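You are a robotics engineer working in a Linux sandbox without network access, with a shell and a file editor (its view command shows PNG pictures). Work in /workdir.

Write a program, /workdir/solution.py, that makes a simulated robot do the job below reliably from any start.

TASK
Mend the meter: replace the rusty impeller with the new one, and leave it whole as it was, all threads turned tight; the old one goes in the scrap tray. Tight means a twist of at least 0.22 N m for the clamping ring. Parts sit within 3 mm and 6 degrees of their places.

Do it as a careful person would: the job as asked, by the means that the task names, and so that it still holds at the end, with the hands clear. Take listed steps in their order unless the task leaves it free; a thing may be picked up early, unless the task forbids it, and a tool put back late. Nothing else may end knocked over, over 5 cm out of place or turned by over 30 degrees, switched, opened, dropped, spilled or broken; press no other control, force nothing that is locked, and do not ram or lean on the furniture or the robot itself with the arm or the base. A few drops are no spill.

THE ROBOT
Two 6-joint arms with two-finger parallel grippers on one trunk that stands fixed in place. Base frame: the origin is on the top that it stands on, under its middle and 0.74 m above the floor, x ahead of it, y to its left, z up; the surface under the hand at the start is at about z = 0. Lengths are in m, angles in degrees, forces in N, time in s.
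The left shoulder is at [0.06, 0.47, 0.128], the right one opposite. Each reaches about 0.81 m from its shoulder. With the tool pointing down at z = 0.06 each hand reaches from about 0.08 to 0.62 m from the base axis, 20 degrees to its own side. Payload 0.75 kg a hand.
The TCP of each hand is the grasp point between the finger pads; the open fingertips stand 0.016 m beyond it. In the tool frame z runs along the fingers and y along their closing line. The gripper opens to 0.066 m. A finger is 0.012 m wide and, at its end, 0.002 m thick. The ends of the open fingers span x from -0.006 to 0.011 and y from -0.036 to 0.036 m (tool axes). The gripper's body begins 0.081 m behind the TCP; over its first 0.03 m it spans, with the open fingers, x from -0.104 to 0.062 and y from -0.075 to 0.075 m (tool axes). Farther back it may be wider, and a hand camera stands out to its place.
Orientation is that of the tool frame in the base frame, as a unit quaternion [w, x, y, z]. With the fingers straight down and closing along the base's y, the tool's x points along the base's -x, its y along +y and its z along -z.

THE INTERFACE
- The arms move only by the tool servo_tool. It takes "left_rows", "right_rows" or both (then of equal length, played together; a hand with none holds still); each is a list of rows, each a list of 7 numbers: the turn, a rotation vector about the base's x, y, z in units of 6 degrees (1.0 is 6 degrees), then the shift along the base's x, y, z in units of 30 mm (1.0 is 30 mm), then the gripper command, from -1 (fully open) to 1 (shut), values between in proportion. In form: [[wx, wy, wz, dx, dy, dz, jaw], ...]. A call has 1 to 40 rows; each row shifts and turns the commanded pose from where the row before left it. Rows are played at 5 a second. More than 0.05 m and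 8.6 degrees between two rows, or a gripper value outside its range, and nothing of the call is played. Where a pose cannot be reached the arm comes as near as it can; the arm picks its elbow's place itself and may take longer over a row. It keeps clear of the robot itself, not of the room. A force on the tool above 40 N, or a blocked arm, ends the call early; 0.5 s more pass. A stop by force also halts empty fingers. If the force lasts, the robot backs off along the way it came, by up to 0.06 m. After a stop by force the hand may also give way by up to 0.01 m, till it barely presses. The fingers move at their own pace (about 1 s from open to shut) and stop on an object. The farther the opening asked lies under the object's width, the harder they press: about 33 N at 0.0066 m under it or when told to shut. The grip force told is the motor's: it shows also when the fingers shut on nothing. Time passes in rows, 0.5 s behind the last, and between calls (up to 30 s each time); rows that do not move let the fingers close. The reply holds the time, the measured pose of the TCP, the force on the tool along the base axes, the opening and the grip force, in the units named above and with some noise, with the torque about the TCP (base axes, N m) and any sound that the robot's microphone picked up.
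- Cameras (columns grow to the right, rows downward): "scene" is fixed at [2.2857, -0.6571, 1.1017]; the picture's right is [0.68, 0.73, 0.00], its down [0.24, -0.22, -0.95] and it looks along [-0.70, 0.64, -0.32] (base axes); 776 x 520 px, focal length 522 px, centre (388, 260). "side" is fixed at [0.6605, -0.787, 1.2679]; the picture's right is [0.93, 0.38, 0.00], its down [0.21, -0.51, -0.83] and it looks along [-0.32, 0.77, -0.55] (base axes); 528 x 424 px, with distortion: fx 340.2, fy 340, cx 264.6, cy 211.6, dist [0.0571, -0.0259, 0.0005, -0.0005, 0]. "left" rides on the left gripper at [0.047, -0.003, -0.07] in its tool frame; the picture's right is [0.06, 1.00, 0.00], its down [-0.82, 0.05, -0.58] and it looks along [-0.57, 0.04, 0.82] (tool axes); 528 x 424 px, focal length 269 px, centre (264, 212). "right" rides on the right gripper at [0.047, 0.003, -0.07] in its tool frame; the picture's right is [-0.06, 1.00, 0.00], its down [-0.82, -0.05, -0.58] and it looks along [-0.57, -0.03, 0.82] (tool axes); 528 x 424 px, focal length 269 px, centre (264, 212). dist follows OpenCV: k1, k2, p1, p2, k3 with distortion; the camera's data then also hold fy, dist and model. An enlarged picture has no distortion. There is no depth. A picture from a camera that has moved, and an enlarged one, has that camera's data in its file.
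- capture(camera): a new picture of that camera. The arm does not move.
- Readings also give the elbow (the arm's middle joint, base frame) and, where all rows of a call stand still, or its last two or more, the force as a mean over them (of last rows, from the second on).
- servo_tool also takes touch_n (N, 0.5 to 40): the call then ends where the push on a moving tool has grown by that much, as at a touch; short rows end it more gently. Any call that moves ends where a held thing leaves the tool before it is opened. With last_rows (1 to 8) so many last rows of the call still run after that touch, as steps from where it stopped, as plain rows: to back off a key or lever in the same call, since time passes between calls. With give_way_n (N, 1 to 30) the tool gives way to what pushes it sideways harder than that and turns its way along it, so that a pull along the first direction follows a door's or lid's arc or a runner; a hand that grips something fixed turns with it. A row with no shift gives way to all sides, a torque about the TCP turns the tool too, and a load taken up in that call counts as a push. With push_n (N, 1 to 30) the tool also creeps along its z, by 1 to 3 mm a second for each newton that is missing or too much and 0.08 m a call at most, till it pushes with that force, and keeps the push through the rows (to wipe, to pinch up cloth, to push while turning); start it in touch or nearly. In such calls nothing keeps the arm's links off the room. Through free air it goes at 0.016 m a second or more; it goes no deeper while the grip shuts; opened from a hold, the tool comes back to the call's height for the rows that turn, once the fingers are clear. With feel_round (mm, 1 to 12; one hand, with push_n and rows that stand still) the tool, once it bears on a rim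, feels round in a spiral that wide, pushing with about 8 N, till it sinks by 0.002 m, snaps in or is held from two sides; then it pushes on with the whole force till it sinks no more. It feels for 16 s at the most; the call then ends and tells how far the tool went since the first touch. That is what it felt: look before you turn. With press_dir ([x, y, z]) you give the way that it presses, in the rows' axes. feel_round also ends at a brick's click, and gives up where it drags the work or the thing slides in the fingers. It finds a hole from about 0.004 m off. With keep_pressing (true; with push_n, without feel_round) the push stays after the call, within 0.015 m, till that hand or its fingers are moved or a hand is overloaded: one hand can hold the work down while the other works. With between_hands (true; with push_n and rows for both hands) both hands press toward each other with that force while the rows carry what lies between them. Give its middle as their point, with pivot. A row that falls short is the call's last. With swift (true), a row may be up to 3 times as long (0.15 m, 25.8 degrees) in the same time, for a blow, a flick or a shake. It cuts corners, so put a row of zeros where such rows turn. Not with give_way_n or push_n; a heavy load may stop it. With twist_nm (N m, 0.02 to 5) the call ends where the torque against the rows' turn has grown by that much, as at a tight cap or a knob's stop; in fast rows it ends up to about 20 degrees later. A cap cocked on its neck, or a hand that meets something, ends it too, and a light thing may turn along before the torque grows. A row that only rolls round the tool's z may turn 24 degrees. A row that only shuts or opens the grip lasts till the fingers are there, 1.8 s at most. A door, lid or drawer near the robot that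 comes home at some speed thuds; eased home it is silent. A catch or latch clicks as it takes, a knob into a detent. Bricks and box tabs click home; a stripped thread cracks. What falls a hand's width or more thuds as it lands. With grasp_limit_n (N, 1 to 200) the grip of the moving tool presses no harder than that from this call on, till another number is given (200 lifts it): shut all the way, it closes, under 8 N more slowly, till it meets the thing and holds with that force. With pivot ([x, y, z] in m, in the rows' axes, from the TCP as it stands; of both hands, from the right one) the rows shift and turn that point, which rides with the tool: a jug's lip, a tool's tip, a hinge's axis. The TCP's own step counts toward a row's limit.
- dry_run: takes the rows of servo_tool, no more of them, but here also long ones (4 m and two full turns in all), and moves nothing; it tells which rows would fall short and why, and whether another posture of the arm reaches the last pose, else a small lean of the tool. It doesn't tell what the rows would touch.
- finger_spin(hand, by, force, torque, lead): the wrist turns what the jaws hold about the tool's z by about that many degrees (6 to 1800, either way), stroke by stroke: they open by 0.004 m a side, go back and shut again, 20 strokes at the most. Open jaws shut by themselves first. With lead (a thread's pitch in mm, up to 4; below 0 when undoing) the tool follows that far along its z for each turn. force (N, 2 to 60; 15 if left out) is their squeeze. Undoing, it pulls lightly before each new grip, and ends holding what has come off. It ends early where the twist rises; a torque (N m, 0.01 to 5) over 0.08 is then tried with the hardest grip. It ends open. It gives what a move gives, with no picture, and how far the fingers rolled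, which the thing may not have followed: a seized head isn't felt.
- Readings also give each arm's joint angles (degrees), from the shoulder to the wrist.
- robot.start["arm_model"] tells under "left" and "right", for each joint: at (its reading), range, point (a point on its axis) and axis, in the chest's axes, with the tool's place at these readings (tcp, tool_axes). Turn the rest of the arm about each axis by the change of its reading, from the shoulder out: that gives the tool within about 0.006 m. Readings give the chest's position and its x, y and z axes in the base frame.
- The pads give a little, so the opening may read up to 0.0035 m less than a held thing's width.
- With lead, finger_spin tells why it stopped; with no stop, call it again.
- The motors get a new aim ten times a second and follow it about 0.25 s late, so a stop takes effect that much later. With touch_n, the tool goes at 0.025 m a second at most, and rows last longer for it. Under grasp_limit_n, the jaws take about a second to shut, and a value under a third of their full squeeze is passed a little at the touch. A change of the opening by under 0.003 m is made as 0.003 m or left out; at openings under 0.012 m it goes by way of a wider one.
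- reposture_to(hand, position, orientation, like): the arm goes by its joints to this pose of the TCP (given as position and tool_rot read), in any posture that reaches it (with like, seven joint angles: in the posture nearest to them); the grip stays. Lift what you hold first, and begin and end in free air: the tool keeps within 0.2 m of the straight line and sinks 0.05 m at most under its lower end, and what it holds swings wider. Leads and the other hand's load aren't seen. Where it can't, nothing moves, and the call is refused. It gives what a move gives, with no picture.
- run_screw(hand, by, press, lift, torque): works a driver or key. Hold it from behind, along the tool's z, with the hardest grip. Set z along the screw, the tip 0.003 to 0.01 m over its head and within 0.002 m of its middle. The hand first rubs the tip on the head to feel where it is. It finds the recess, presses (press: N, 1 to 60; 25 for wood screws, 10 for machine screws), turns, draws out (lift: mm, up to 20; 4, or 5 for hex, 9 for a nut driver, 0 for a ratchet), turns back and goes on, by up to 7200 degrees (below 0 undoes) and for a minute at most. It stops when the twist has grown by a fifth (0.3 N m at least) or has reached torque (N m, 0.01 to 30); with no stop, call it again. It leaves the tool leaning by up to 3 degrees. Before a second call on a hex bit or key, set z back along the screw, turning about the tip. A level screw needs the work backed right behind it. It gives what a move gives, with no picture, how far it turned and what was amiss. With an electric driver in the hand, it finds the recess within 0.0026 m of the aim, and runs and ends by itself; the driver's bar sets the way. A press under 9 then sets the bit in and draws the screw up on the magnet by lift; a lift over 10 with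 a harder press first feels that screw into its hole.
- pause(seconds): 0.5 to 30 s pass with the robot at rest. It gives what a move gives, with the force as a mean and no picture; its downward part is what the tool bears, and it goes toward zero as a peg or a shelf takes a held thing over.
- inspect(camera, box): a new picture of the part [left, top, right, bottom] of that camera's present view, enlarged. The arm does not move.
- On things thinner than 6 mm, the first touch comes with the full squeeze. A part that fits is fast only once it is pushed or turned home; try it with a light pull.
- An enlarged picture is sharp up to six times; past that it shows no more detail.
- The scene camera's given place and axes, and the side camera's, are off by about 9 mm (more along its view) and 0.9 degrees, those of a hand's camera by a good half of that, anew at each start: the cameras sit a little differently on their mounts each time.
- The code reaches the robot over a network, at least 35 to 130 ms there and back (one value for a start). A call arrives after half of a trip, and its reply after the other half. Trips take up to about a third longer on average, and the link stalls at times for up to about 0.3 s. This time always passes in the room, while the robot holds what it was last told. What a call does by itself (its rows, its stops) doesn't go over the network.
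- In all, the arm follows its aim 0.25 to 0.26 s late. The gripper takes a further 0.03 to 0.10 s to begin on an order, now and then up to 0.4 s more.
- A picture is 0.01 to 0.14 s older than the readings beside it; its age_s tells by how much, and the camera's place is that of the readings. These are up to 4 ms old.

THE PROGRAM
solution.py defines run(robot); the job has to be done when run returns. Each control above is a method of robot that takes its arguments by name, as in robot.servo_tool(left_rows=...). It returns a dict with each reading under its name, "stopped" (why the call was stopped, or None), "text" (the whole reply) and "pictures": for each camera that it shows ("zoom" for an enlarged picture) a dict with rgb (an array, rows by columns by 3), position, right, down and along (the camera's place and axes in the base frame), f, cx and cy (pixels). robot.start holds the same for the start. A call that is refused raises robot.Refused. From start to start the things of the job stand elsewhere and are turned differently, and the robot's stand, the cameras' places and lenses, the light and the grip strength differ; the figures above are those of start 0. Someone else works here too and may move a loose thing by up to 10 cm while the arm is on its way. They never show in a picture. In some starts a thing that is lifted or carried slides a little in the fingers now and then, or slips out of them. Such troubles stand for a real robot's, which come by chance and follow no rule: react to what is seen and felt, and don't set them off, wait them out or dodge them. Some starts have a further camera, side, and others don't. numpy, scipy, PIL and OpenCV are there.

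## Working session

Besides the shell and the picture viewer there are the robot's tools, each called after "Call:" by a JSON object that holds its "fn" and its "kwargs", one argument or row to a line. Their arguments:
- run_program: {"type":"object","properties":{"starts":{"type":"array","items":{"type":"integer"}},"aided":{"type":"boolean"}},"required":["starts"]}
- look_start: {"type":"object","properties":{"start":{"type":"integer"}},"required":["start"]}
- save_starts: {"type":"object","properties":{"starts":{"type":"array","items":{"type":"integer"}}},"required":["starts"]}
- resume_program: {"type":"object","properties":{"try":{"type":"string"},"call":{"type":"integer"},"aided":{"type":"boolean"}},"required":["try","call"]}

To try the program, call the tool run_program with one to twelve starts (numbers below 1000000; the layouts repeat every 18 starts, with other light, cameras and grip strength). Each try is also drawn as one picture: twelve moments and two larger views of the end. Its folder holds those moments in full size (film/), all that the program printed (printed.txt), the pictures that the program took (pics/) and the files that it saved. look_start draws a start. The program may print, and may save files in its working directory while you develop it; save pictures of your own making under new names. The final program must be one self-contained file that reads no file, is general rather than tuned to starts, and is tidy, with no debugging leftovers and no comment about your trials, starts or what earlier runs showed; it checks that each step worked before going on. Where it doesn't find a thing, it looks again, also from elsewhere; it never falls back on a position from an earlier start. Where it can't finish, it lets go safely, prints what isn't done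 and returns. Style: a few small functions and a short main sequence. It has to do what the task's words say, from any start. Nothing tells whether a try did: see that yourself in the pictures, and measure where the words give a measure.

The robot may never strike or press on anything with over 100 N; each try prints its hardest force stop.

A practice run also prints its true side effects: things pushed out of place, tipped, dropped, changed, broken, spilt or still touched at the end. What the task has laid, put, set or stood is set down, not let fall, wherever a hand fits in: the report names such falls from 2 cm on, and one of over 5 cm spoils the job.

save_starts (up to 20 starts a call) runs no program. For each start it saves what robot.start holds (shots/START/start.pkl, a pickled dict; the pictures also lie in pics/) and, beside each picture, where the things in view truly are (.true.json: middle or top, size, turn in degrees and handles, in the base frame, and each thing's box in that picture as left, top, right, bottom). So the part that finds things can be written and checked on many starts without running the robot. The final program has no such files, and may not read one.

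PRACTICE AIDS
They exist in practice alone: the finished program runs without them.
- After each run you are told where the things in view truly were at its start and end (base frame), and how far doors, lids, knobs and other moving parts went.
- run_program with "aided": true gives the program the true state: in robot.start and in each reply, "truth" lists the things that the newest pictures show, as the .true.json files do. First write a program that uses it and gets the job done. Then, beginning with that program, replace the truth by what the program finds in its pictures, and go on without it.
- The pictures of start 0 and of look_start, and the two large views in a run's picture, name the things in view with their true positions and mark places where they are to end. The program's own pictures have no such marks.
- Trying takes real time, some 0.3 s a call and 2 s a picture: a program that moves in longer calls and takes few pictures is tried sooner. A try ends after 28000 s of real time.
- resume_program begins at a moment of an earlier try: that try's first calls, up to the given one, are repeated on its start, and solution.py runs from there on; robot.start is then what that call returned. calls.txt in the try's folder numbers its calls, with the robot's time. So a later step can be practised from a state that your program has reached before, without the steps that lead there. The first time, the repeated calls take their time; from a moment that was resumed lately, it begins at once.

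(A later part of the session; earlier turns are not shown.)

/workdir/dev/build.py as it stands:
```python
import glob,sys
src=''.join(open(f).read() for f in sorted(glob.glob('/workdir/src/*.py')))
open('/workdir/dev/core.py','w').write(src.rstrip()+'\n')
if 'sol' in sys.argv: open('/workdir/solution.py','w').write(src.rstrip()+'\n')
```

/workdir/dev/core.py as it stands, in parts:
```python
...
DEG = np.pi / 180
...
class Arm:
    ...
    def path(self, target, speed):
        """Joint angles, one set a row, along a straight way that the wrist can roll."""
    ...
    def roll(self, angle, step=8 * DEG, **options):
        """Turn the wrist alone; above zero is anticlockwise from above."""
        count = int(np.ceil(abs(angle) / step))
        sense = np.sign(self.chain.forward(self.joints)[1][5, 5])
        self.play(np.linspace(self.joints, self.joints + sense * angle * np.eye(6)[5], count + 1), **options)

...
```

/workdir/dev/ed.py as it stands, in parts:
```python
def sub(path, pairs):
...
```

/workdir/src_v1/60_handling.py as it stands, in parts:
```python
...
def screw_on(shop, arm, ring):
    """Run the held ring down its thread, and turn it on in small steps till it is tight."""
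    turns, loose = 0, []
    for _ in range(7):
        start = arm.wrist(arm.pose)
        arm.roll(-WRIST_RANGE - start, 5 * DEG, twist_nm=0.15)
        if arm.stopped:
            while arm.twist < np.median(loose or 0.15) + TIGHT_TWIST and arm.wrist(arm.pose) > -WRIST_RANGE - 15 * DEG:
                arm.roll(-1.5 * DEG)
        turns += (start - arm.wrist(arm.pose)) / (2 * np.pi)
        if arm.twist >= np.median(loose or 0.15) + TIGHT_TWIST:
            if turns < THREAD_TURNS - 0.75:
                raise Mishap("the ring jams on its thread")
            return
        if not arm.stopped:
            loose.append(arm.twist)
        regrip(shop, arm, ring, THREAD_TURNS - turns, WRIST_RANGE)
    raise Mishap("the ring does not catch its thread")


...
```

```bash
cd /workdir && cat src/60_handling.py src/70_main.py
```

```text
# -------------------------------------------------------- picking and placing

TRAVEL_HEIGHT = 0.15
HEADROOM = 0.028
TRAY_FLOOR = 4 * MM
LIGHT_PUSH = 3


def take_hold(shop, arm, part, grip, height=TRAVEL_HEIGHT):
    """Close the hand on a part, looking on the way down; `grip` is the hand's pose on it."""
    arm.set_opening(part.opening)
    heights = [0.035, 0] if shop.in_meter(part) else [0.06, 0.03, 0]
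    shop.travel(arm, (part.pose @ grip).raised(heights[0]), height)
    for height in heights[1:]:
        view = arm.look()
        if not shop.in_meter(part):
            sight(view, part)
        elif part.colour == "white" and not part.vaned and part.dial is None:
            part.dial = read_dial(view, part.pose)
        arm.descend((part.pose @ grip).raised(height))
    if norm(arm.pose.p - part.pose.p) > 5 * MM:
        raise Mishap(f"the fingers do not get down round the {part.name}")
    arm.set_opening(0)
    if not arm.holds(part):
        raise Mishap(f"the fingers missed the {part.name}")
    hold = arm.pose.inverse() @ part.pose
    arm.part, arm.hold, part.misses = part, Pose(hold.p * [1, 0, 1], hold.R), []


def sight(view, part):
    """Correct the pose of a part that stands free."""
    before, pose = part.pose, fit_part(view, part, part.pose, (14, 14, 0))
    if pose is None:
        part.misses.append(before.p)
        raise Mishap(f"the {part.name} is not where it was")
    part.pose = pose
    if abs(wrap(pose.yaw - before.yaw)) > 20 * DEG:
        raise Mishap(f"the {part.name} has been turned")


def check_hold(arm):
    """Look where the hand is and how the part now sits in it; return the view."""
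    view, part = arm.look(), arm.part
    if not arm.holds(part):
        raise Mishap(f"the {part.name} slipped out")
    tool = view.pose @ arm.mount.inverse()
    square = pointing_down(arm.hold.p * [1, 0, 1], arm.hold.p[2], 0)
    pose = fit_part(view, part, tool @ square, (8, 1.5, 8), (0, 16))
    if pose:
        spin = (square.inverse() @ arm.hold).yaw if part.dial is None else 0
        arm.hold = tool.inverse() @ pose @ upright((0, 0), yaw=spin)
    return view


def shows_under(arm, view, goal, mask):
    """Whether the mask covers the place where the held part is to stand, as far as it shows."""
    part, held = arm.part, arm.load.inverse()
    radius = max(part.drums[0, 0], 0.02) + 0.01
    points = np.vstack([circle(share * radius, goal.p[2] - part.grip) for share in (0.3, 0.65, 1)]) + goal.p * [1, 1, 0]
    seen = part.shows(held.place(points), held.place(view.pose.p)) & (view.sample(view.clear, points[None])[0] > 0)
    return seen.sum() < 10 or view.sample(mask.astype(np.float32), points[None])[0][seen].mean() > 0.7


def lower(shop, arm, goal):
    """Carry the held part to a pose and bear on it lightly there."""
    part = arm.part
    carry = part.entry + HEADROOM
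    into_meter = apart(goal.p, shop.bench.pose.p) < 0.01
    into_tray = in_box(goal.p, shop.tray, TRAY_SIZE)
    shop.travel(arm, (goal @ arm.hold.inverse()).raised(carry - goal.p[2]), carry)
    view = check_hold(arm)
    if into_tray and not shows_under(arm, view, goal, coloured(view, "red")):
        shop.tray = None
        raise Mishap("the scrap tray is not where it was")
    if not into_meter and not into_tray and not shows_under(arm, view, goal, view.wood):
        shop.blocked.append(goal.p)
        raise Mishap(f"the place for the {part.name} is taken")
    if into_meter:
        arm.descend((goal @ arm.hold.inverse()).raised(part.entry + 6 * MM - goal.p[2]))
    else:
        arm.glide((goal @ arm.hold.inverse()).raised(0.035), 0.1)
    check_hold(arm)
    arm.descend(goal @ arm.hold.inverse(), 8 * MM if into_meter else 15 * MM)
    arm.push(LIGHT_PUSH)
    if into_meter:
        settle(arm, goal)
    if not arm.holds(part) or arm.load.p[2] - goal.p[2] > 8 * MM:
        raise Mishap(f"the {part.name} does not go down")
    part.pose = arm.load


def settle(arm, goal):
    """Where the held part has landed on a rim, look and slide it off into its seat."""
    def seated():
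        return max(arm.load.p[2] - goal.p[2], apart(arm.load.p, goal.p)) < 2.5 * MM

    for aside in [0, *circle(1.3 * MM, 0, 4)]:
        if arm.part.name == "ring" or not seated():
            check_hold(arm)
        if seated():
            return
        aim = Pose(goal.p + aside, goal.R) @ arm.hold.inverse()
        arm.glide(aim.raised(arm.load.p[2] - goal.p[2]), 0.01)
        if arm.load.p[2] - goal.p[2] > 6 * MM:
            arm.descend(aim, 8 * MM)
        arm.push(LIGHT_PUSH)
    raise Mishap(f"the {arm.part.name} does not go into its seat")


def let_go(arm, height=0.035):
    arm.set_opening(arm.part.opening)
    arm.part = None
    arm.rise(arm.pose.p[2] + height)


def confirm(shop, arm, part, goal):
    """See that a part which has been let go stands upright, and in the meter just at its seat."""
    pose = fit_part(arm.look(), part, upright(part.pose.p, goal.p[2], part.pose.yaw), (8, 8, 7), (8, 8))
    if pose is None or pose.tilt > 6 * DEG:
        raise Mishap(f"the {part.name} does not stand upright")
    part.pose = upright(pose.p, goal.p[2], pose.yaw)
    if shop.in_meter(part) and (apart(pose.p, goal.p) > 3.5 * MM or pose.p[2] - goal.p[2] > 6 * MM):
        raise Mishap(f"the {part.name} is not in its seat")


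# ----------------------------------------------------- the ring and the hood

THREAD_TURNS = 3
THREAD_DEPTH = 3 * MM
AIMED_TWIST = 0.5
LEAST_TWIST = 0.33


def regrip(shop, arm, ring, wrist):
    """Grip the ring anew, with the wrist rolled to a given angle."""
    if arm.part:
        let_go(arm)
    yaw = arm.chain.bearing(ring.pose.p) + wrist - ring.pose.yaw
    take_hold(shop, arm, ring, pointing_down((0, 0), 0, yaw), max(arm.pose.p[2], 0.11))


def count_turns(shop, ring, angle):
    """Note that the ring has been turned on its thread; above zero is anticlockwise."""
    ring.turns -= angle / (2 * np.pi)
    ring.pose = shop.seat(ring).raised(THREAD_DEPTH * np.clip(1 - ring.turns / THREAD_TURNS, 0, 1))


def comes_away(arm):
    """Whether what the hand holds follows a light pull."""
    start = arm.pose
    arm.glide(start.raised(0.016), 0.03)
    return arm.pose.p[2] - start.p[2] > 8 * MM


def unscrew(shop, arm, ring):
    """Turn the ring till it comes away."""
    shop.travel(arm, pointing_down(ring.pose.p, 0.13, arm.chain.bearing(ring.pose.p) - WRIST_RANGE), TRAVEL_HEIGHT)
    for _ in range(8):
        regrip(shop, arm, ring, -WRIST_RANGE)
        arm.roll(2 * WRIST_RANGE)
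        count_turns(shop, ring, 2 * WRIST_RANGE)
        if ring.turns < 0.1 and comes_away(arm):
            ring.turns = 0
            return
    raise Trouble("the ring does not come off")


def turn_on(arm, loose):
    """One clockwise stroke, in small steps wherever the twist rises; whether the ring came tight."""
    for _ in range(6):
        arm.roll(-WRIST_RANGE - arm.wrist(arm.pose), 5 * DEG, twist_nm=0.15)
        if not arm.stopped:
            loose.append(arm.twist)
            break
        twists = [0]
        while len(twists) < 14 and max(twists) < AIMED_TWIST and arm.wrist(arm.pose) > -WRIST_RANGE - 15 * DEG:
            arm.roll(-2 * DEG)
            twists.append(arm.twist - np.median(loose))
        if max(twists) >= LEAST_TWIST:
            return True
        if arm.wrist(arm.pose) < -WRIST_RANGE + 10 * DEG:
            break
    return False


def screw_on(shop, arm, ring):
    """Run the held ring down its thread till it is tight."""
    loose = [0.15]
    for stroke in range(7):
        start = arm.wrist(arm.pose)
        tight = turn_on(arm, loose)
        count_turns(shop, ring, arm.wrist(arm.pose) - start)
        if not arm.holds(ring):
            raise Mishap("the ring slipped out")
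        if tight and ring.turns > THREAD_TURNS - 0.75:
            return
        let_go(arm)
        if tight:
            raise Mishap("the ring jams on its thread")
        if stroke == 0:
            confirm(shop, arm, ring, ring.pose)
        regrip(shop, arm, ring, WRIST_RANGE)
    let_go(arm)
    raise Mishap("the ring does not catch its thread")


def snap_on(arm):
    """Press the held hood down ever harder till it snaps home, and ease off."""
    for force in range(15, 34, 6):
        if not any("snap" in sound for sound in arm.sounds):
            arm.push(force, 8)
    arm.push(1, 8)
    if not any("snap" in sound for sound in arm.sounds):
        raise Mishap("the hood does not snap home")


# -------------------------------------------------------------------- the job

def pick(shop, arm, part, goal):
    shop.make_way(arm)
    if part.name == "ring" and shop.in_meter(part):
        unscrew(shop, arm, part)
    else:
        take_hold(shop, arm, part, shop.grip_for(arm, part.pose, goal))
    arm.rise(part.entry + HEADROOM)
    if arm.pose.p[2] < part.entry + 5 * MM:
        raise Mishap(f"the {part.name} sticks")


def put(shop, arm, part, goal):
    """Set the held part down at a goal, and make it fast if that is its seat."""
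    into_meter = apart(goal.p, shop.bench.pose.p) < 0.01
    arm.sounds.clear()
    if part.name == "ring":
        wrist = WRIST_RANGE if into_meter else 0
        hand = pointing_down(goal.p, 0, arm.chain.bearing(goal.p) + wrist)
        lower(shop, arm, upright(goal.p, goal.p[2] + THREAD_DEPTH * into_meter, (hand @ arm.hold).yaw))
    else:
        lower(shop, arm, goal)
    if into_meter and part.name == "ring":
        screw_on(shop, arm, part)
    if into_meter and part.name == "hood":
        snap_on(arm)
    let_go(arm, 0.045)
    confirm(shop, arm, part, goal)


def lies_in_meter(shop, arm, part):
    """Look whether a part that is not in the hand is in the meter, and note just where."""
    seat = shop.seat(part)
    if arm is not shop.arm_for(seat) or apart(arm.pose.p, seat.p) > 0.08:
        return False
    shop.travel(arm, (seat @ shop.grip_for(arm, seat)).raised(0.05), TRAVEL_HEIGHT)
    pose = fit_part(arm.look(), part, seat.raised(3 * MM), (7, 7, 7), (16, 16))
    if pose:
        part.pose = upright(pose.p, pose.p[2], pose.yaw)
    return pose is not None


def recover(shop, part):
    """After a mishap, get clear with the part still in hand, or find it again."""
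    arm = shop.working
    if arm.part and (part.turns or not arm.holds(part)):
        arm.part = None
    if arm.part is None:
        arm.set_opening(max(part.opening, arm.opening))
    arm.rise(TRAVEL_HEIGHT)
    if shop.tray is None:
        views = shop.sweep(arm, shop.roomy(arm.pose.p), 0.2)
        shop.tray = next(filter(None, map(find_tray, shop.outlooks(views))), None)
        if shop.tray is None:
            raise Trouble("the scrap tray is nowhere to be seen")
    if arm.part is None and not lies_in_meter(shop, arm, part):
        shop.choose_sighting(part, shop.sweep(arm, shop.roomy(arm.pose.p), 0.2))
        part.turns = 0


def move(shop, part, goal):
    """Take a part to its goal, or else to where the other arm can reach it; whether it got there."""
    high = [upright(pose.p, part.entry + HEADROOM) for pose in (part.pose, goal)]
    arm = next((arm for arm in shop.arms if arm.part), None) or shop.arm_for(*high) or shop.arm_for(high[0])
    if arm is None:
        raise Trouble(f"the {part.name} is out of reach")
    direct = arm.chain.overreach(high[1].p) < 0
    goal = goal if direct else shop.free_spot(part, shop.arms)
    if arm.part is None:
        pick(shop, arm, part, goal)
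    put(shop, arm, part, goal)
    return direct


def bring(shop, part, choose_goal):
    """Move a part to its goal, trying again after each mishap."""
    upset = False
    for _ in range(8):
        try:
            if upset:
                recover(shop, part)
            upset = False
            if move(shop, part, choose_goal()):
                return
        except Mishap as mishap:
            print("Trying again:", mishap)
            upset = True
    raise Trouble(f"the {part.name} could not be moved")


def lay_aside(shop, part):
    bring(shop, part, lambda: shop.free_spot(part, [shop.arm_for(shop.seat(part))]))


def scrap(shop, part):
    bring(shop, part, lambda: upright(shop.tray.p, TRAY_FLOOR + part.grip, part.pose.yaw))


def refit(shop, part):
    bring(shop, part, lambda: upright(shop.bench.pose.p, part.seat, part.pose.yaw) if part.vaned else shop.seat(part))


def give_up(shop):
    """Set down whatever is held, so that the hands can go clear."""
    for arm in shop.arms:
        if arm.part and arm.holds(arm.part):
            lower(shop, arm, shop.free_spot(arm.part, [arm]))
            let_go(arm)


def plan(shop):
    *cover, rusty, new = shop.parts
    steps = [(lay_aside, part) for part in cover] + [(scrap, rusty)]
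    return steps + [(refit, part) for part in [new] + cover[::-1]]


def run(robot):
    shop = Shop(robot)
    steps = plan(shop)
    try:
        survey(shop)
        while steps:
            action, part = steps[0]
            action(shop, part)
            steps.pop(0)
        print("The meter is mended.")
    except (Trouble, robot.Refused) as trouble:
        print(f"Stopped: {trouble}. Not done:", ", ".join(f"{action.__name__} {part.name}" for action, part in steps))
        give_up(shop)
    shop.make_way()
```

```bash
cd /workdir && cp solution.py dev/wrapper.py && cat dev/ed.py dev/harness.py dev/sm.py && python3 - <<'E'
import sys; sys.path.insert(0,'dev')
from ed import sub
sub('src/60_handling.py',[("AIMED_TWIST = 0.5\nLEAST_TWIST = 0.33","AIMED_TWIST = 0.42\nLEAST_TWIST = 0.3"),
("while len(twists) < 14 and","while len(twists) < 19 and"),("arm.roll(-2 * DEG)","arm.roll(-1.5 * DEG)")])
E
python3 dev/build.py sol && wc solution.py
```

```text
def sub(path, pairs):
    path='/workdir/src/'+path; s=open(path).read()
    for a,b in pairs:
        if isinstance(a,tuple):
            i=s.index(a[0]); j=s.index(a[1],i) if a[1] else len(s); s=s[:i]+b+s[j:]
        else:
            assert s.count(a)==1,(path,a,s.count(a)); s=s.replace(a,b)
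    open(path,'w').write(s)
"""dev wrapper: logs calls, fits and truth; checkpoints"""
import sys; sys.path.insert(0,'/workdir/dev')
import core, pickle, time, os, traceback, shutil, copy
from core import *
np.set_printoptions(precision=4, suppress=True, linewidth=220)
U=np.repeat([1000,57.3],3)
NAMES={'meter hood':'hood','meter register':'register','clamping ring':'ring','sealing plate':'plate','new impeller':'new impeller','rusty impeller':'rusty impeller','scrap tray':'tray'}
HEIGHT={'hood':.054,'register':.026,'ring':.016,'plate':.028,'new impeller':.05,'rusty impeller':.05}
G=type('G',(),dict(n=0,t=0,depth=0,truth={},seen={},shop=None,f=None,views=[],fits=[],glides=[],scores=[]))
def say(*a): print(f'{G.n:4d} {G.t:6.1f}',' '*G.depth,*a,file=G.f,flush=True)
def r1(x,k=1): return np.round(np.asarray(x)*k,1)
class Robot:
    def __init__(s,robot): s.robot=robot; s.start=robot.start; s.Refused=robot.Refused
    def __getattr__(s,n):
        def call(**kw):
            r=getattr(s.robot,n)(**kw); G.n+=1; G.t=r.get('time_s',G.t); G.reply=r
            if r.get('stopped') or r.get('heard'): say('!!',r.get('stopped'),'| heard',r.get('heard'))
            if n=='capture':
                G.truth={NAMES[t['name']]:t for t in r.get('truth') or [] if t['name'] in NAMES}
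                for k,t in G.truth.items():
                    o=G.seen.get(k)
                    if k in('tray','new impeller') and o and norm(np.subtract(o['centre'],t['centre']))>.004 and t['foot_top_z'][0]<.003 and o['foot_top_z'][0]<.003: say('** MOVED',k,o['centre'],t['centre'],o['yaw'],t['yaw'])
                    if t['tilt']>12 and (not o or abs(o['tilt']-t['tilt'])>5): say('** TILTED',k,t['centre'],t['tilt'])
                    G.seen[k]=t
            return r
        return call
def brief(x):
    if isinstance(x,Part): return x.name
    if isinstance(x,Arm): return x.name
    if isinstance(x,Pose): return f'({r1(x.p,1000)} y{x.yaw/DEG:.0f} t{x.tilt/DEG:.1f})'
    if isinstance(x,float): return f'{x:.4g}'
    return ''
def trace(owner,name,after=None):
    f=getattr(owner,name)
    def g(*a,**k):
        if not after: say(name,*[b for b in map(brief,a) if b])
        G.depth+=1
        try: r=f(*a,**k)
        except Trouble as e:
            if not getattr(e,'told',0): e.told=1; say('XX',type(e).__name__,e)
            raise
        finally: G.depth-=1
        if after: after(r,*a,**k)
        return r
    g.__name__=name; setattr(owner,name,g)
def state(a): return f'p{r1(a.pose.p,1000)} wr{a.wrist(a.pose)/DEG:.0f} F{a.force} T{a.twist} w{a.opening*1000:.1f}'
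def a_glide(r,a,t,*x,**k):
    say('  glide',a.name[0],'miss',r1(t.step_to(a.pose)*U),state(a))
    G.glides.append(dict(n=G.n,arm=a.name,q=a.joints,want=G.path[-1],q0=G.path[0],lag=a.lag,lag0=G.lag0,rows=len(G.path)-1,F=a.force,lead=a.chain.inverse(a.command,a.joints)-a.joints))
def a_path(r,a,*x): G.path=r; G.lag0=a.lag
def a_state(n): return lambda r,a,*x,**k: say(' ',n,a.name[0],*[brief(float(v)) for v in x],*k,state(a))
def a_fit(r,view,part,guess,*x,**k):
    t=G.truth.get(part.name); e=''
    if t and r: e=f"err {r1(r.place([0,0,HEIGHT[part.name]/2-part.grip])-t['centre'],1000)} tilt {r.tilt/DEG:.1f}/{t['tilt']} yaw {r.yaw/DEG:.0f}/{t['yaw']}"
    elif t: e=f"TRUE {t['centre']} tilt {t['tilt']}"
    say('FIT' if r else 'NOFIT',part.name,'pic',view.n,np.round(G.scores,2),'step',r1(guess.step_to(r)*U) if r else brief(guess),e)
    G.scores=[]
    G.fits.append(dict(n=view.n,part=part.name,guess=tuple(guess),args=x,result=r and tuple(r),truth=t))
def a_picture(v,a): v.n=G.n; v.before=v.pose; G.views.append(dict(n=G.n,arm=a.name,f=v.f,centre=v.centre,view=v,truth=G.truth,opening=a.opening,part=a.part and a.part.name))
def a_look(v,a): say('  look',v.n,r1(v.before.step_to(v.pose)*U),'' if a.views and a.views[-1].n==v.n else 'UNLOCATED')
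def a_survey(r,shop):
    T=G.seen; say('survey',brief(shop.bench.pose),T.get('hood',{}).get('centre'),'tray',brief(shop.tray),T.get('tray',{}).get('centre'),'new',brief(shop.parts[-1].pose),T.get('new impeller',{}).get('centre'))
def checkpoint(shop,k):
    arms=shop.arms; robots=[a.robot for a in arms]
    for a in arms:
        a.robot=None
        for v in a.views: v.rgb=v.light=v.tint=v.wood=v.clear=None
    pickle.dump((G.n,k,shop),open(f'ck{k}.pkl','wb'))
    for a,r in zip(arms,robots): a.robot=r
    say('CKPT',k,G.n)
def install():
    for n in 'lay_aside scrap refit pick put recover take_hold lower let_go unscrew screw_on snap_on give_up calibrate measure_meter confirm'.split()+EXTRA:
        if hasattr(core,n): trace(core,n)
    for n in 'sweep make_way choose_sighting'.split():
        if hasattr(Shop,n): trace(Shop,n)
    trace(Arm,'glide',a_glide); trace(Arm,'path',a_path); trace(core,'best_fit',lambda r,*a:G.scores.append(r[0])); trace(Arm,'picture',a_picture); trace(Arm,'look',a_look); trace(core,'fit_part',a_fit); trace(core,'survey',a_survey)
    for n in('push','roll','set_opening'): trace(Arm,n,a_state(n))
    core.print=lambda *a:(print(*a),say('PRINT',*a))
EXTRA=['settle','lies_in_meter']
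def dump():
    arms={a.name:a for a in G.shop.arms} if G.shop else {}
    for d in G.views:
        v=d.pop('view'); d['pose']=tuple(v.pose); a=arms[d['arm']]; d['mount']=tuple(a.mount); d['wood']=a.wood
    pickle.dump(dict(views=G.views,fits=G.fits,glides=G.glides,meter=G.shop and G.shop.bench.pose and tuple(G.shop.bench.pose)),open('views.pkl','wb'))
def runner(resume=None,stop=99,then=None):
    def run(robot):
        G.f=open('log.txt','w'); shutil.copy('/workdir/dev/core.py','core_used.txt'); install(); robot=Robot(robot); k0=0
        realShop,realplan,realsurvey=core.Shop,core.plan,core.survey
        if resume:
            G.n,k0,shop=pickle.load(open('/workdir/runs/'+resume+'.pkl','rb'))
            for a in shop.arms: a.robot=robot; a.lag=getattr(a,'lag',np.zeros(6))
            for p,q in zip(shop.parts,make_parts()): p.edges,p.drums,p.face,p.period=q.edges,q.drums,q.face,q.period; p.turns=getattr(p,'turns',q.turns*(k0<3))
            core.survey=lambda shop:None
        else: shop=Shop(robot)
        G.shop=shop; core.Shop=lambda robot:shop
        def plan(shop):
            core.Shop=realShop
            def wrap_(k,action):
                def g(shop,part): checkpoint(shop,k); action(shop,part)
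                g.__name__=action.__name__; return g
            steps=[(wrap_(k,a),p) for k,(a,p) in enumerate(realplan(shop))][k0:stop]
            return steps+([(then,shop.parts[0])] if then else [])
        core.plan=plan; t0=time.process_time()
        try: core.run(robot)
        except Exception: say(traceback.format_exc()); raise
        finally: say('END cpu %.0f rss %d'%(time.process_time()-t0,__import__('resource').getrusage(0).ru_maxrss>>10)); dump()
    return run
import sys,re,glob,os,numpy as np
for d in sorted(sum([glob.glob(f'/workdir/runs/{a}*') for a in sys.argv[1:]],[])):
    L=open(d+'/log.txt').read().split('\n'); print('==',os.path.basename(d),L[-2].split('END')[-1]); step=''; tw=[]; slides=0; insettle=False; fz=0
    for i,l in enumerate(L):
        w=l.split()
        if len(w)>3 and w[2] in('lay_aside','scrap','refit'): step=' '.join(w[2:4])
        m=re.search(r'F\[ *(\S+) +(\S+) +(\S+) *\] T(\S+)',l)
        if m:
            if 'roll' in l and step=='refit ring': tw.append(float(m[4]))
            if step!='refit hood': fz=max(fz,abs(float(m[3])))
        if ' settle ' in l: insettle=True
        elif insettle and re.search('let_go|screw_on|snap_on|XX',l): insettle=False
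        elif insettle and ' push ' in l: print('   slide',step,l[:4])
        show=re.search(r'XX|\*\*|NOFIT|Error|Traceback',l) or ('!!' in l and not re.search('heard (snap|pop)|torque grew',l))
        m=re.search(r' FIT .*? \[([^]]*)\] step \[([^]]*)\]',l)
        if m:
            s=np.array(m[2].split(),float); sc=max(map(float,m[1].split()))
            if np.linalg.norm(s[:3]*[1,1,.6 if "plate" in l else 1])>(3 if len(m[1].split())>1 else 9) or np.linalg.norm(s[3:5])>3 or sc<.36: show=True
        if show: print('  ',step,'|',re.sub(' +',' ',l)[:170])
    print('   twist',tw and (float(np.median(tw[:3])),tw[-1]),'maxFz',fz,'unlocated',sum('UNLOC' in l for l in L))
 1351  7186 59016 solution.pyTraceback (most recent call last):
  File "<stdin>", line 3, in <module>
  File "/workdir/dev/ed.py", line 2, in sub
    path='/workdir/src/'+path; s=open(path).read()
                                 ~~~~^^^^^^
FileNotFoundError: [Errno 2] No such file or directory: '/workdir/src/src/60_handling.py'
```

```bash
cd /workdir && python3 - <<'E'
import sys; sys.path.insert(0,'dev')
from ed import sub
sub('60_handling.py',[("AIMED_TWIST = 0.5\nLEAST_TWIST = 0.33","AIMED_TWIST = 0.42\nLEAST_TWIST = 0.3"),
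("while len(twists) < 14 and","while len(twists) < 19 and"),("arm.roll(-2 * DEG)","arm.roll(-1.5 * DEG)")])
E
python3 dev/build.py sol && wc solution.py; cat dev/wrapper.py
```

```text
 1351  7186 59018 solution.py
import sys; sys.path.insert(0,'/workdir/dev')
from harness import *
run=runner()
```

Call:
{"fn": "run_program", "kwargs": {
  "starts": [200,201,202]
}}

```text
start 200: the program ran to its end; ended at 699 s after 449 calls; force stops 0; side effects: none; picture: runs/034_start200/film.png
truly, at the start (base frame, m): new impeller middle [0.15, -0.16, 0.025], turned 50.0 degrees; meter register middle [0.244, 0.032, 0.087], turned 135.0 degrees; meter hood middle [0.244, 0.032, 0.077], turned 135.0 degrees; scrap top [0.151, -0.028, 0.004], turned 135.0 degrees; scrap tray middle [0.151, -0.028, 0.015], turned 135.0 degrees
truly, at the end (base frame, m): new impeller middle [0.245, 0.033, 0.053], turned 50.0 degrees; meter register middle [0.244, 0.032, 0.087], turned 134.0 degrees; meter hood middle [0.244, 0.032, 0.077], turned 135.0 degrees; rusty impeller middle [0.15, -0.024, 0.029], turned 136.0 degrees; scrap top [0.151, -0.028, 0.004], turned 135.0 degrees
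The meter is mended.

start 201: the program ran to its end; ended at 725 s after 486 calls; force stops 0; side effects: none; picture: runs/034_start201/film.png
truly, at the start (base frame, m): new impeller middle [0.149, -0.082, 0.025], turned 137.0 degrees; meter register middle [0.245, 0.0, 0.087], turned 90.0 degrees; meter hood middle [0.245, 0.0, 0.077], turned 90.0 degrees; scrap top [0.02, 0.14, 0.004], turned 90.0 degrees; scrap tray middle [0.02, 0.14, 0.015], turned 90.0 degrees
truly, at the end (base frame, m): new impeller middle [0.245, 0.0, 0.053], turned 136.0 degrees; meter register middle [0.246, 0.0, 0.087], turned 86.0 degrees; meter hood middle [0.245, 0.0, 0.077], turned 91.0 degrees; rusty impeller middle [0.011, 0.14, 0.029], turned 91.0 degrees; scrap top [0.02, 0.14, 0.004], turned 90.0 degrees
Trying again: stopped in row 3 (right hand): the held thing left the tool
Trying again: stopped in row 13 (right hand): the held thing left the tool
The meter is mended.

start 202: the program ran to its end; ended at 696 s after 483 calls; force stops 0; side effects: none; picture: runs/034_start202/film.png
truly, at the start (base frame, m): new impeller middle [0.123, -0.055, 0.025], turned 176.0 degrees; meter register middle [0.245, 0.0, 0.087], turned 90.0 degrees; meter hood middle [0.245, 0.0, 0.077], turned 90.0 degrees; scrap top [0.02, 0.14, 0.004], turned 90.0 degrees; scrap tray middle [0.02, 0.14, 0.015], turned 90.0 degrees
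truly, at the end (base frame, m): new impeller middle [0.244, 0.0, 0.053], turned 177.0 degrees; meter register middle [0.245, -0.001, 0.087], turned 88.0 degrees; meter hood middle [0.245, 0.0, 0.077], turned 90.0 degrees; rusty impeller middle [0.01, 0.142, 0.029], turned 90.0 degrees; scrap top [0.02, 0.14, 0.004], turned 90.0 degrees
Trying again: the new impeller is not where it was
The meter is mended.
```

```bash
cd /workdir && ls runs | tail -5 && ls runs/034_start201 && cat runs/034_start201/printed.txt && grep -n "left the tool" runs/034_start201/calls.txt | cut -c1-300
```

```text
033_start108
033_start109
034_start200
034_start201
034_start202
calls.txt
film
film.png
pics
printed.txt
solution.py
Trying again: stopped in row 3 (right hand): the held thing left the tool
Trying again: stopped in row 13 (right hand): the held thing left the tool
The meter is mended.
```

View /workdir/runs/034_start201/film.png

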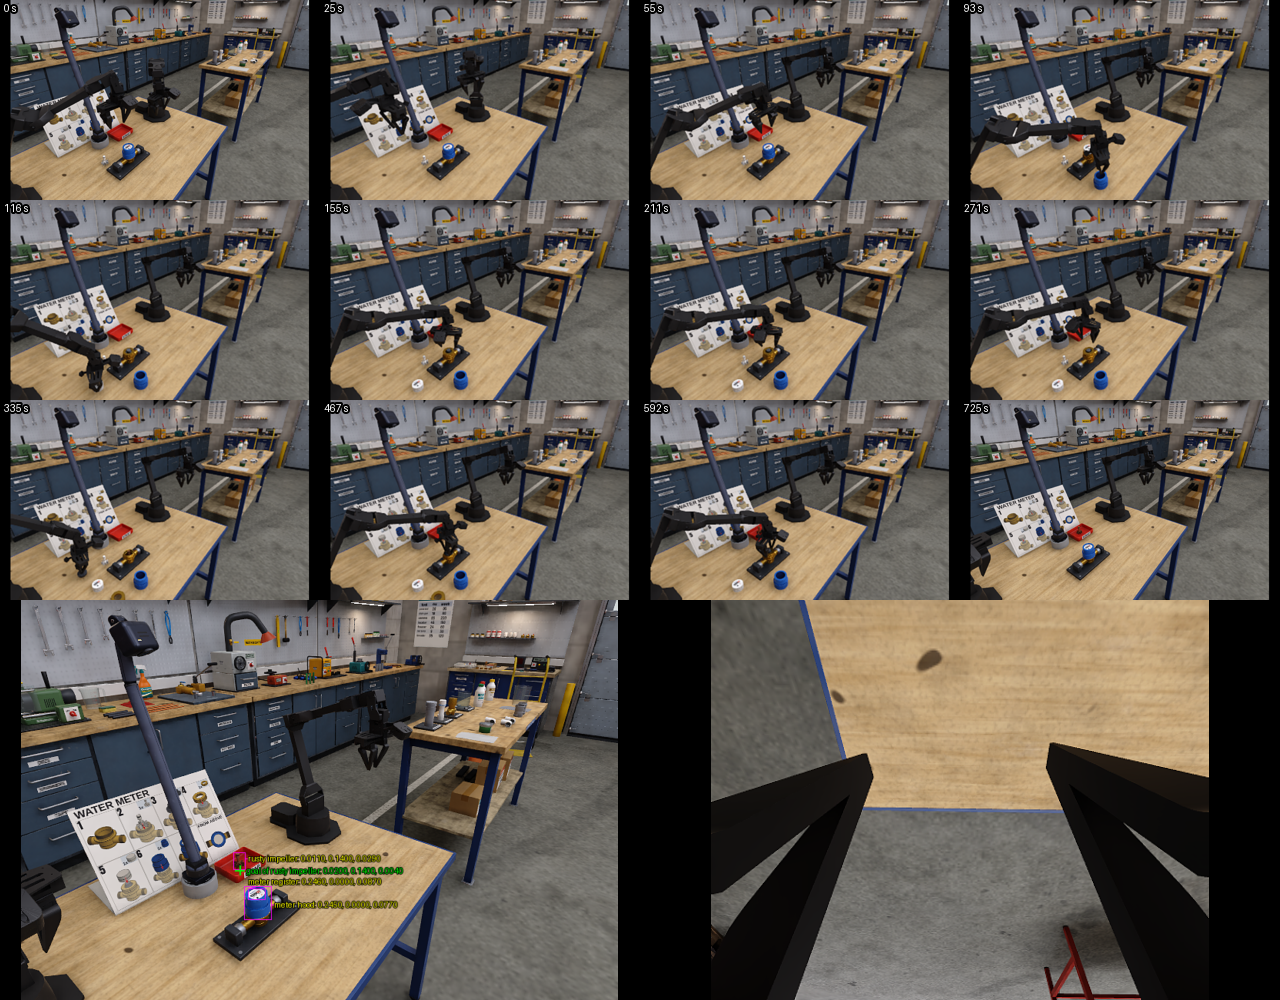

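```bash
cd /workdir && head -5 runs/034_start201/calls.txt | cut -c1-200; grep -n -i "stop" runs/034_start201/calls.txt | cut -c1-200 | head; ls runs/034_start201/pics | wc -l; ls runs/034_start201/pics | grep png | tr '\n' ' '; cat dev/mont.py
```

```text
1 1.2 s servo_tool
2 2.3 s servo_tool
3 3.7 s servo_tool
4 4.7 s servo_tool
5 6.4 s servo_tool
150
000_left.png 000_right.png 000_scene.png 000_side.png 009_left.png 012_left.png 014_left.png 016_left.png 019_left.png 021_left.png 025_right.png 027_right.png 030_right.png 032_right.png 034_right.png 037_right.png 045_right.png 049_right.png 053_right.png 064_right.png 067_right.png 077_right.png 083_right.png 095_right.png 098_right.png 108_right.png 115_right.png 131_right.png 146_right.png 161_right.png 175_right.png 181_right.png 194_right.png 200_right.png 213_right.png 215_right.png 225_right.png 232_right.png 242_right.png 244_right.png 254_right.png 265_left.png 277_left.png 279_left.png 289_left.png 300_right.png 305_right.png 315_right.png 320_right.png 331_right.png 336_right.png 342_right.png 352_right.png 356_right.png 367_right.png 372_right.png 377_right.png 388_right.png 392_right.png 398_right.png 405_right.png 409_right.png 424_right.png 439_right.png 458_right.png 462_right.png 466_right.png 476_right.png 481_right.png 489_right.png 493_right.png 498_right.png 508_right.png 512_right.png 529_right.png import sys,glob,cv2,numpy as np,os
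def montage(ims,out,cols=4,scale=1.0,labels=None):
    r=[]
    H=max(i.shape[0] for i in ims);W=max(i.shape[1] for i in ims)
    for k,im in enumerate(ims):
        c=np.zeros((H,W,3),np.uint8); c[:im.shape[0],:im.shape[1]]=im
        c=cv2.resize(c,None,fx=scale,fy=scale,interpolation=cv2.INTER_AREA if scale<=1 else cv2.INTER_CUBIC)
        if labels: cv2.putText(c,str(labels[k]),(5,c.shape[0]-8),0,0.5,(0,255,255),1)
        r.append(c)
    while len(r)%cols: r.append(r[0]*0)
    cv2.imwrite(out,np.vstack([np.hstack(r[i:i+cols]) for i in range(0,len(r),cols)]))
if __name__=='__main__':
    out,cols,scale=sys.argv[1],int(sys.argv[2]),float(sys.argv[3]); fs=sys.argv[4:]
    montage([cv2.imread(f) for f in fs],out,cols,scale,[os.path.basename(f)[:-4] for f in fs])
```

```bash
cd /workdir && p=runs/034_start201/pics; python3 dev/mont.py my/t.png 4 0.6 $p/{194,200,213,215,225,232,242,244,254,300,305,315,320,331,336,342,352,356,367,372}_right.png; cat runs/034_start201/pics/194_right.json | head -c 600
```

```text
{"position": [0.2381, -0.0523, 0.2011], "right": [-0.9563, 0.2875, 0.0528], "down": [0.2657, 0.7795, 0.5673], "along": [0.122, 0.5565, -0.8218], "f": 269.3, "cx": 264.0, "cy": 212.0, "age_s": 0.039}
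```

View /workdir/my/t.png

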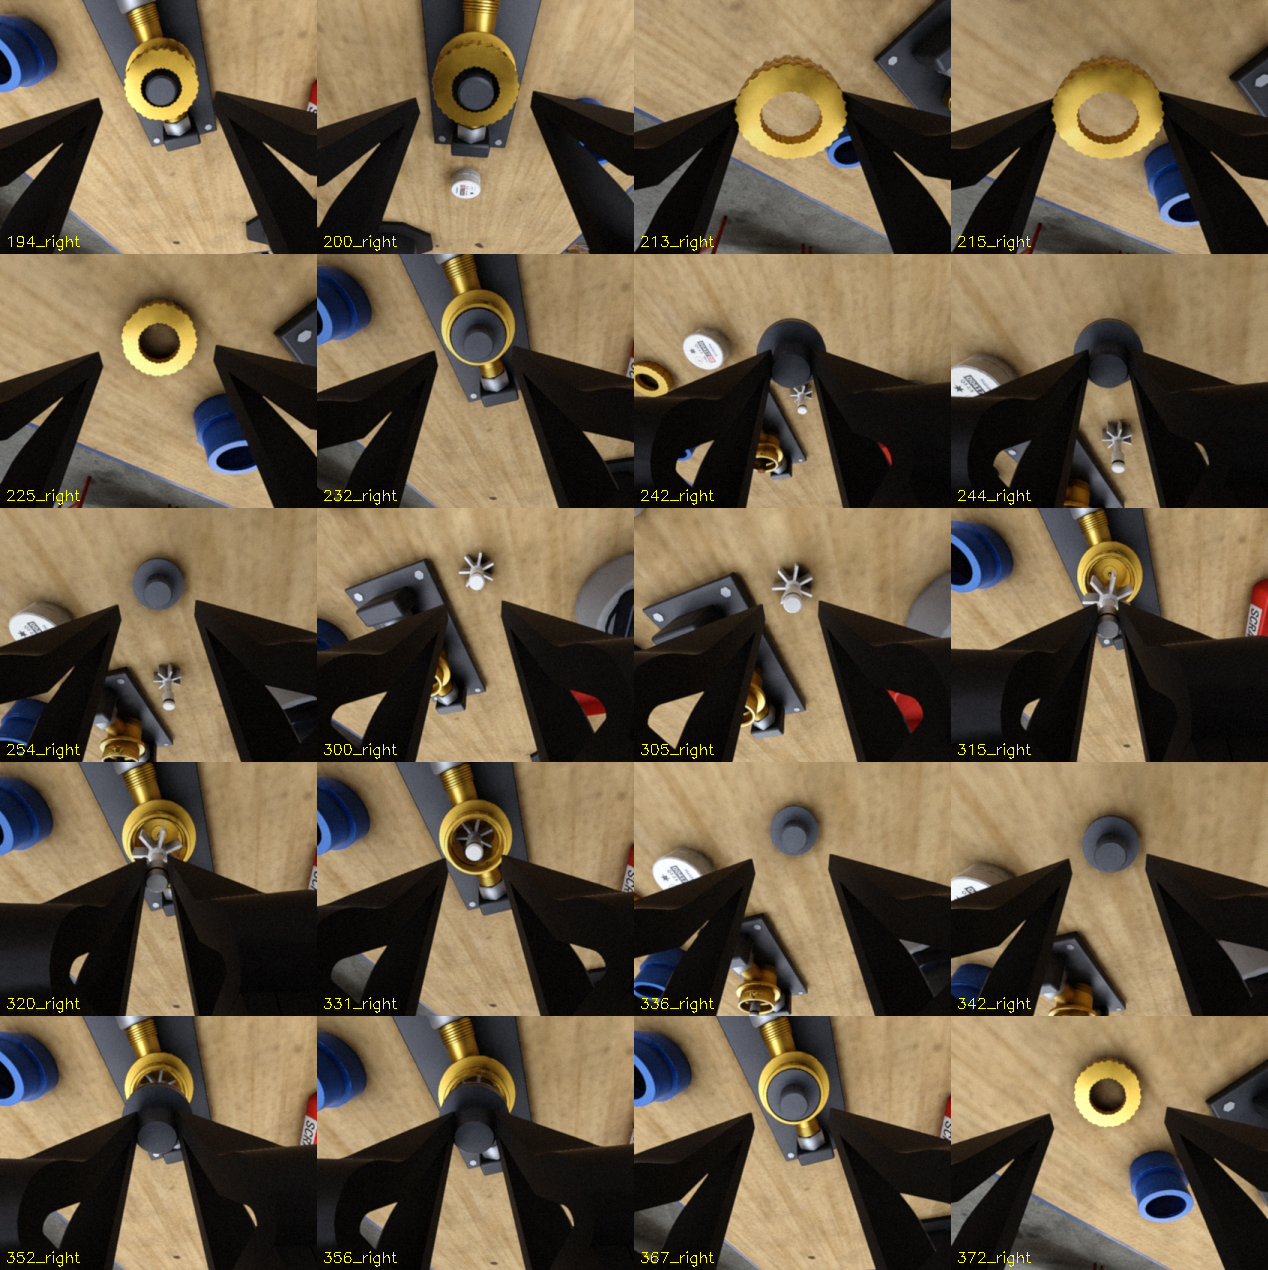

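```bash
cd /workdir && cp dev/wrapper.py solution.py; df -h /workdir | tail -1; du -sh runs
```

```text
/dev/vda        252G   15G   67G  19% /
8.4G	runs
```

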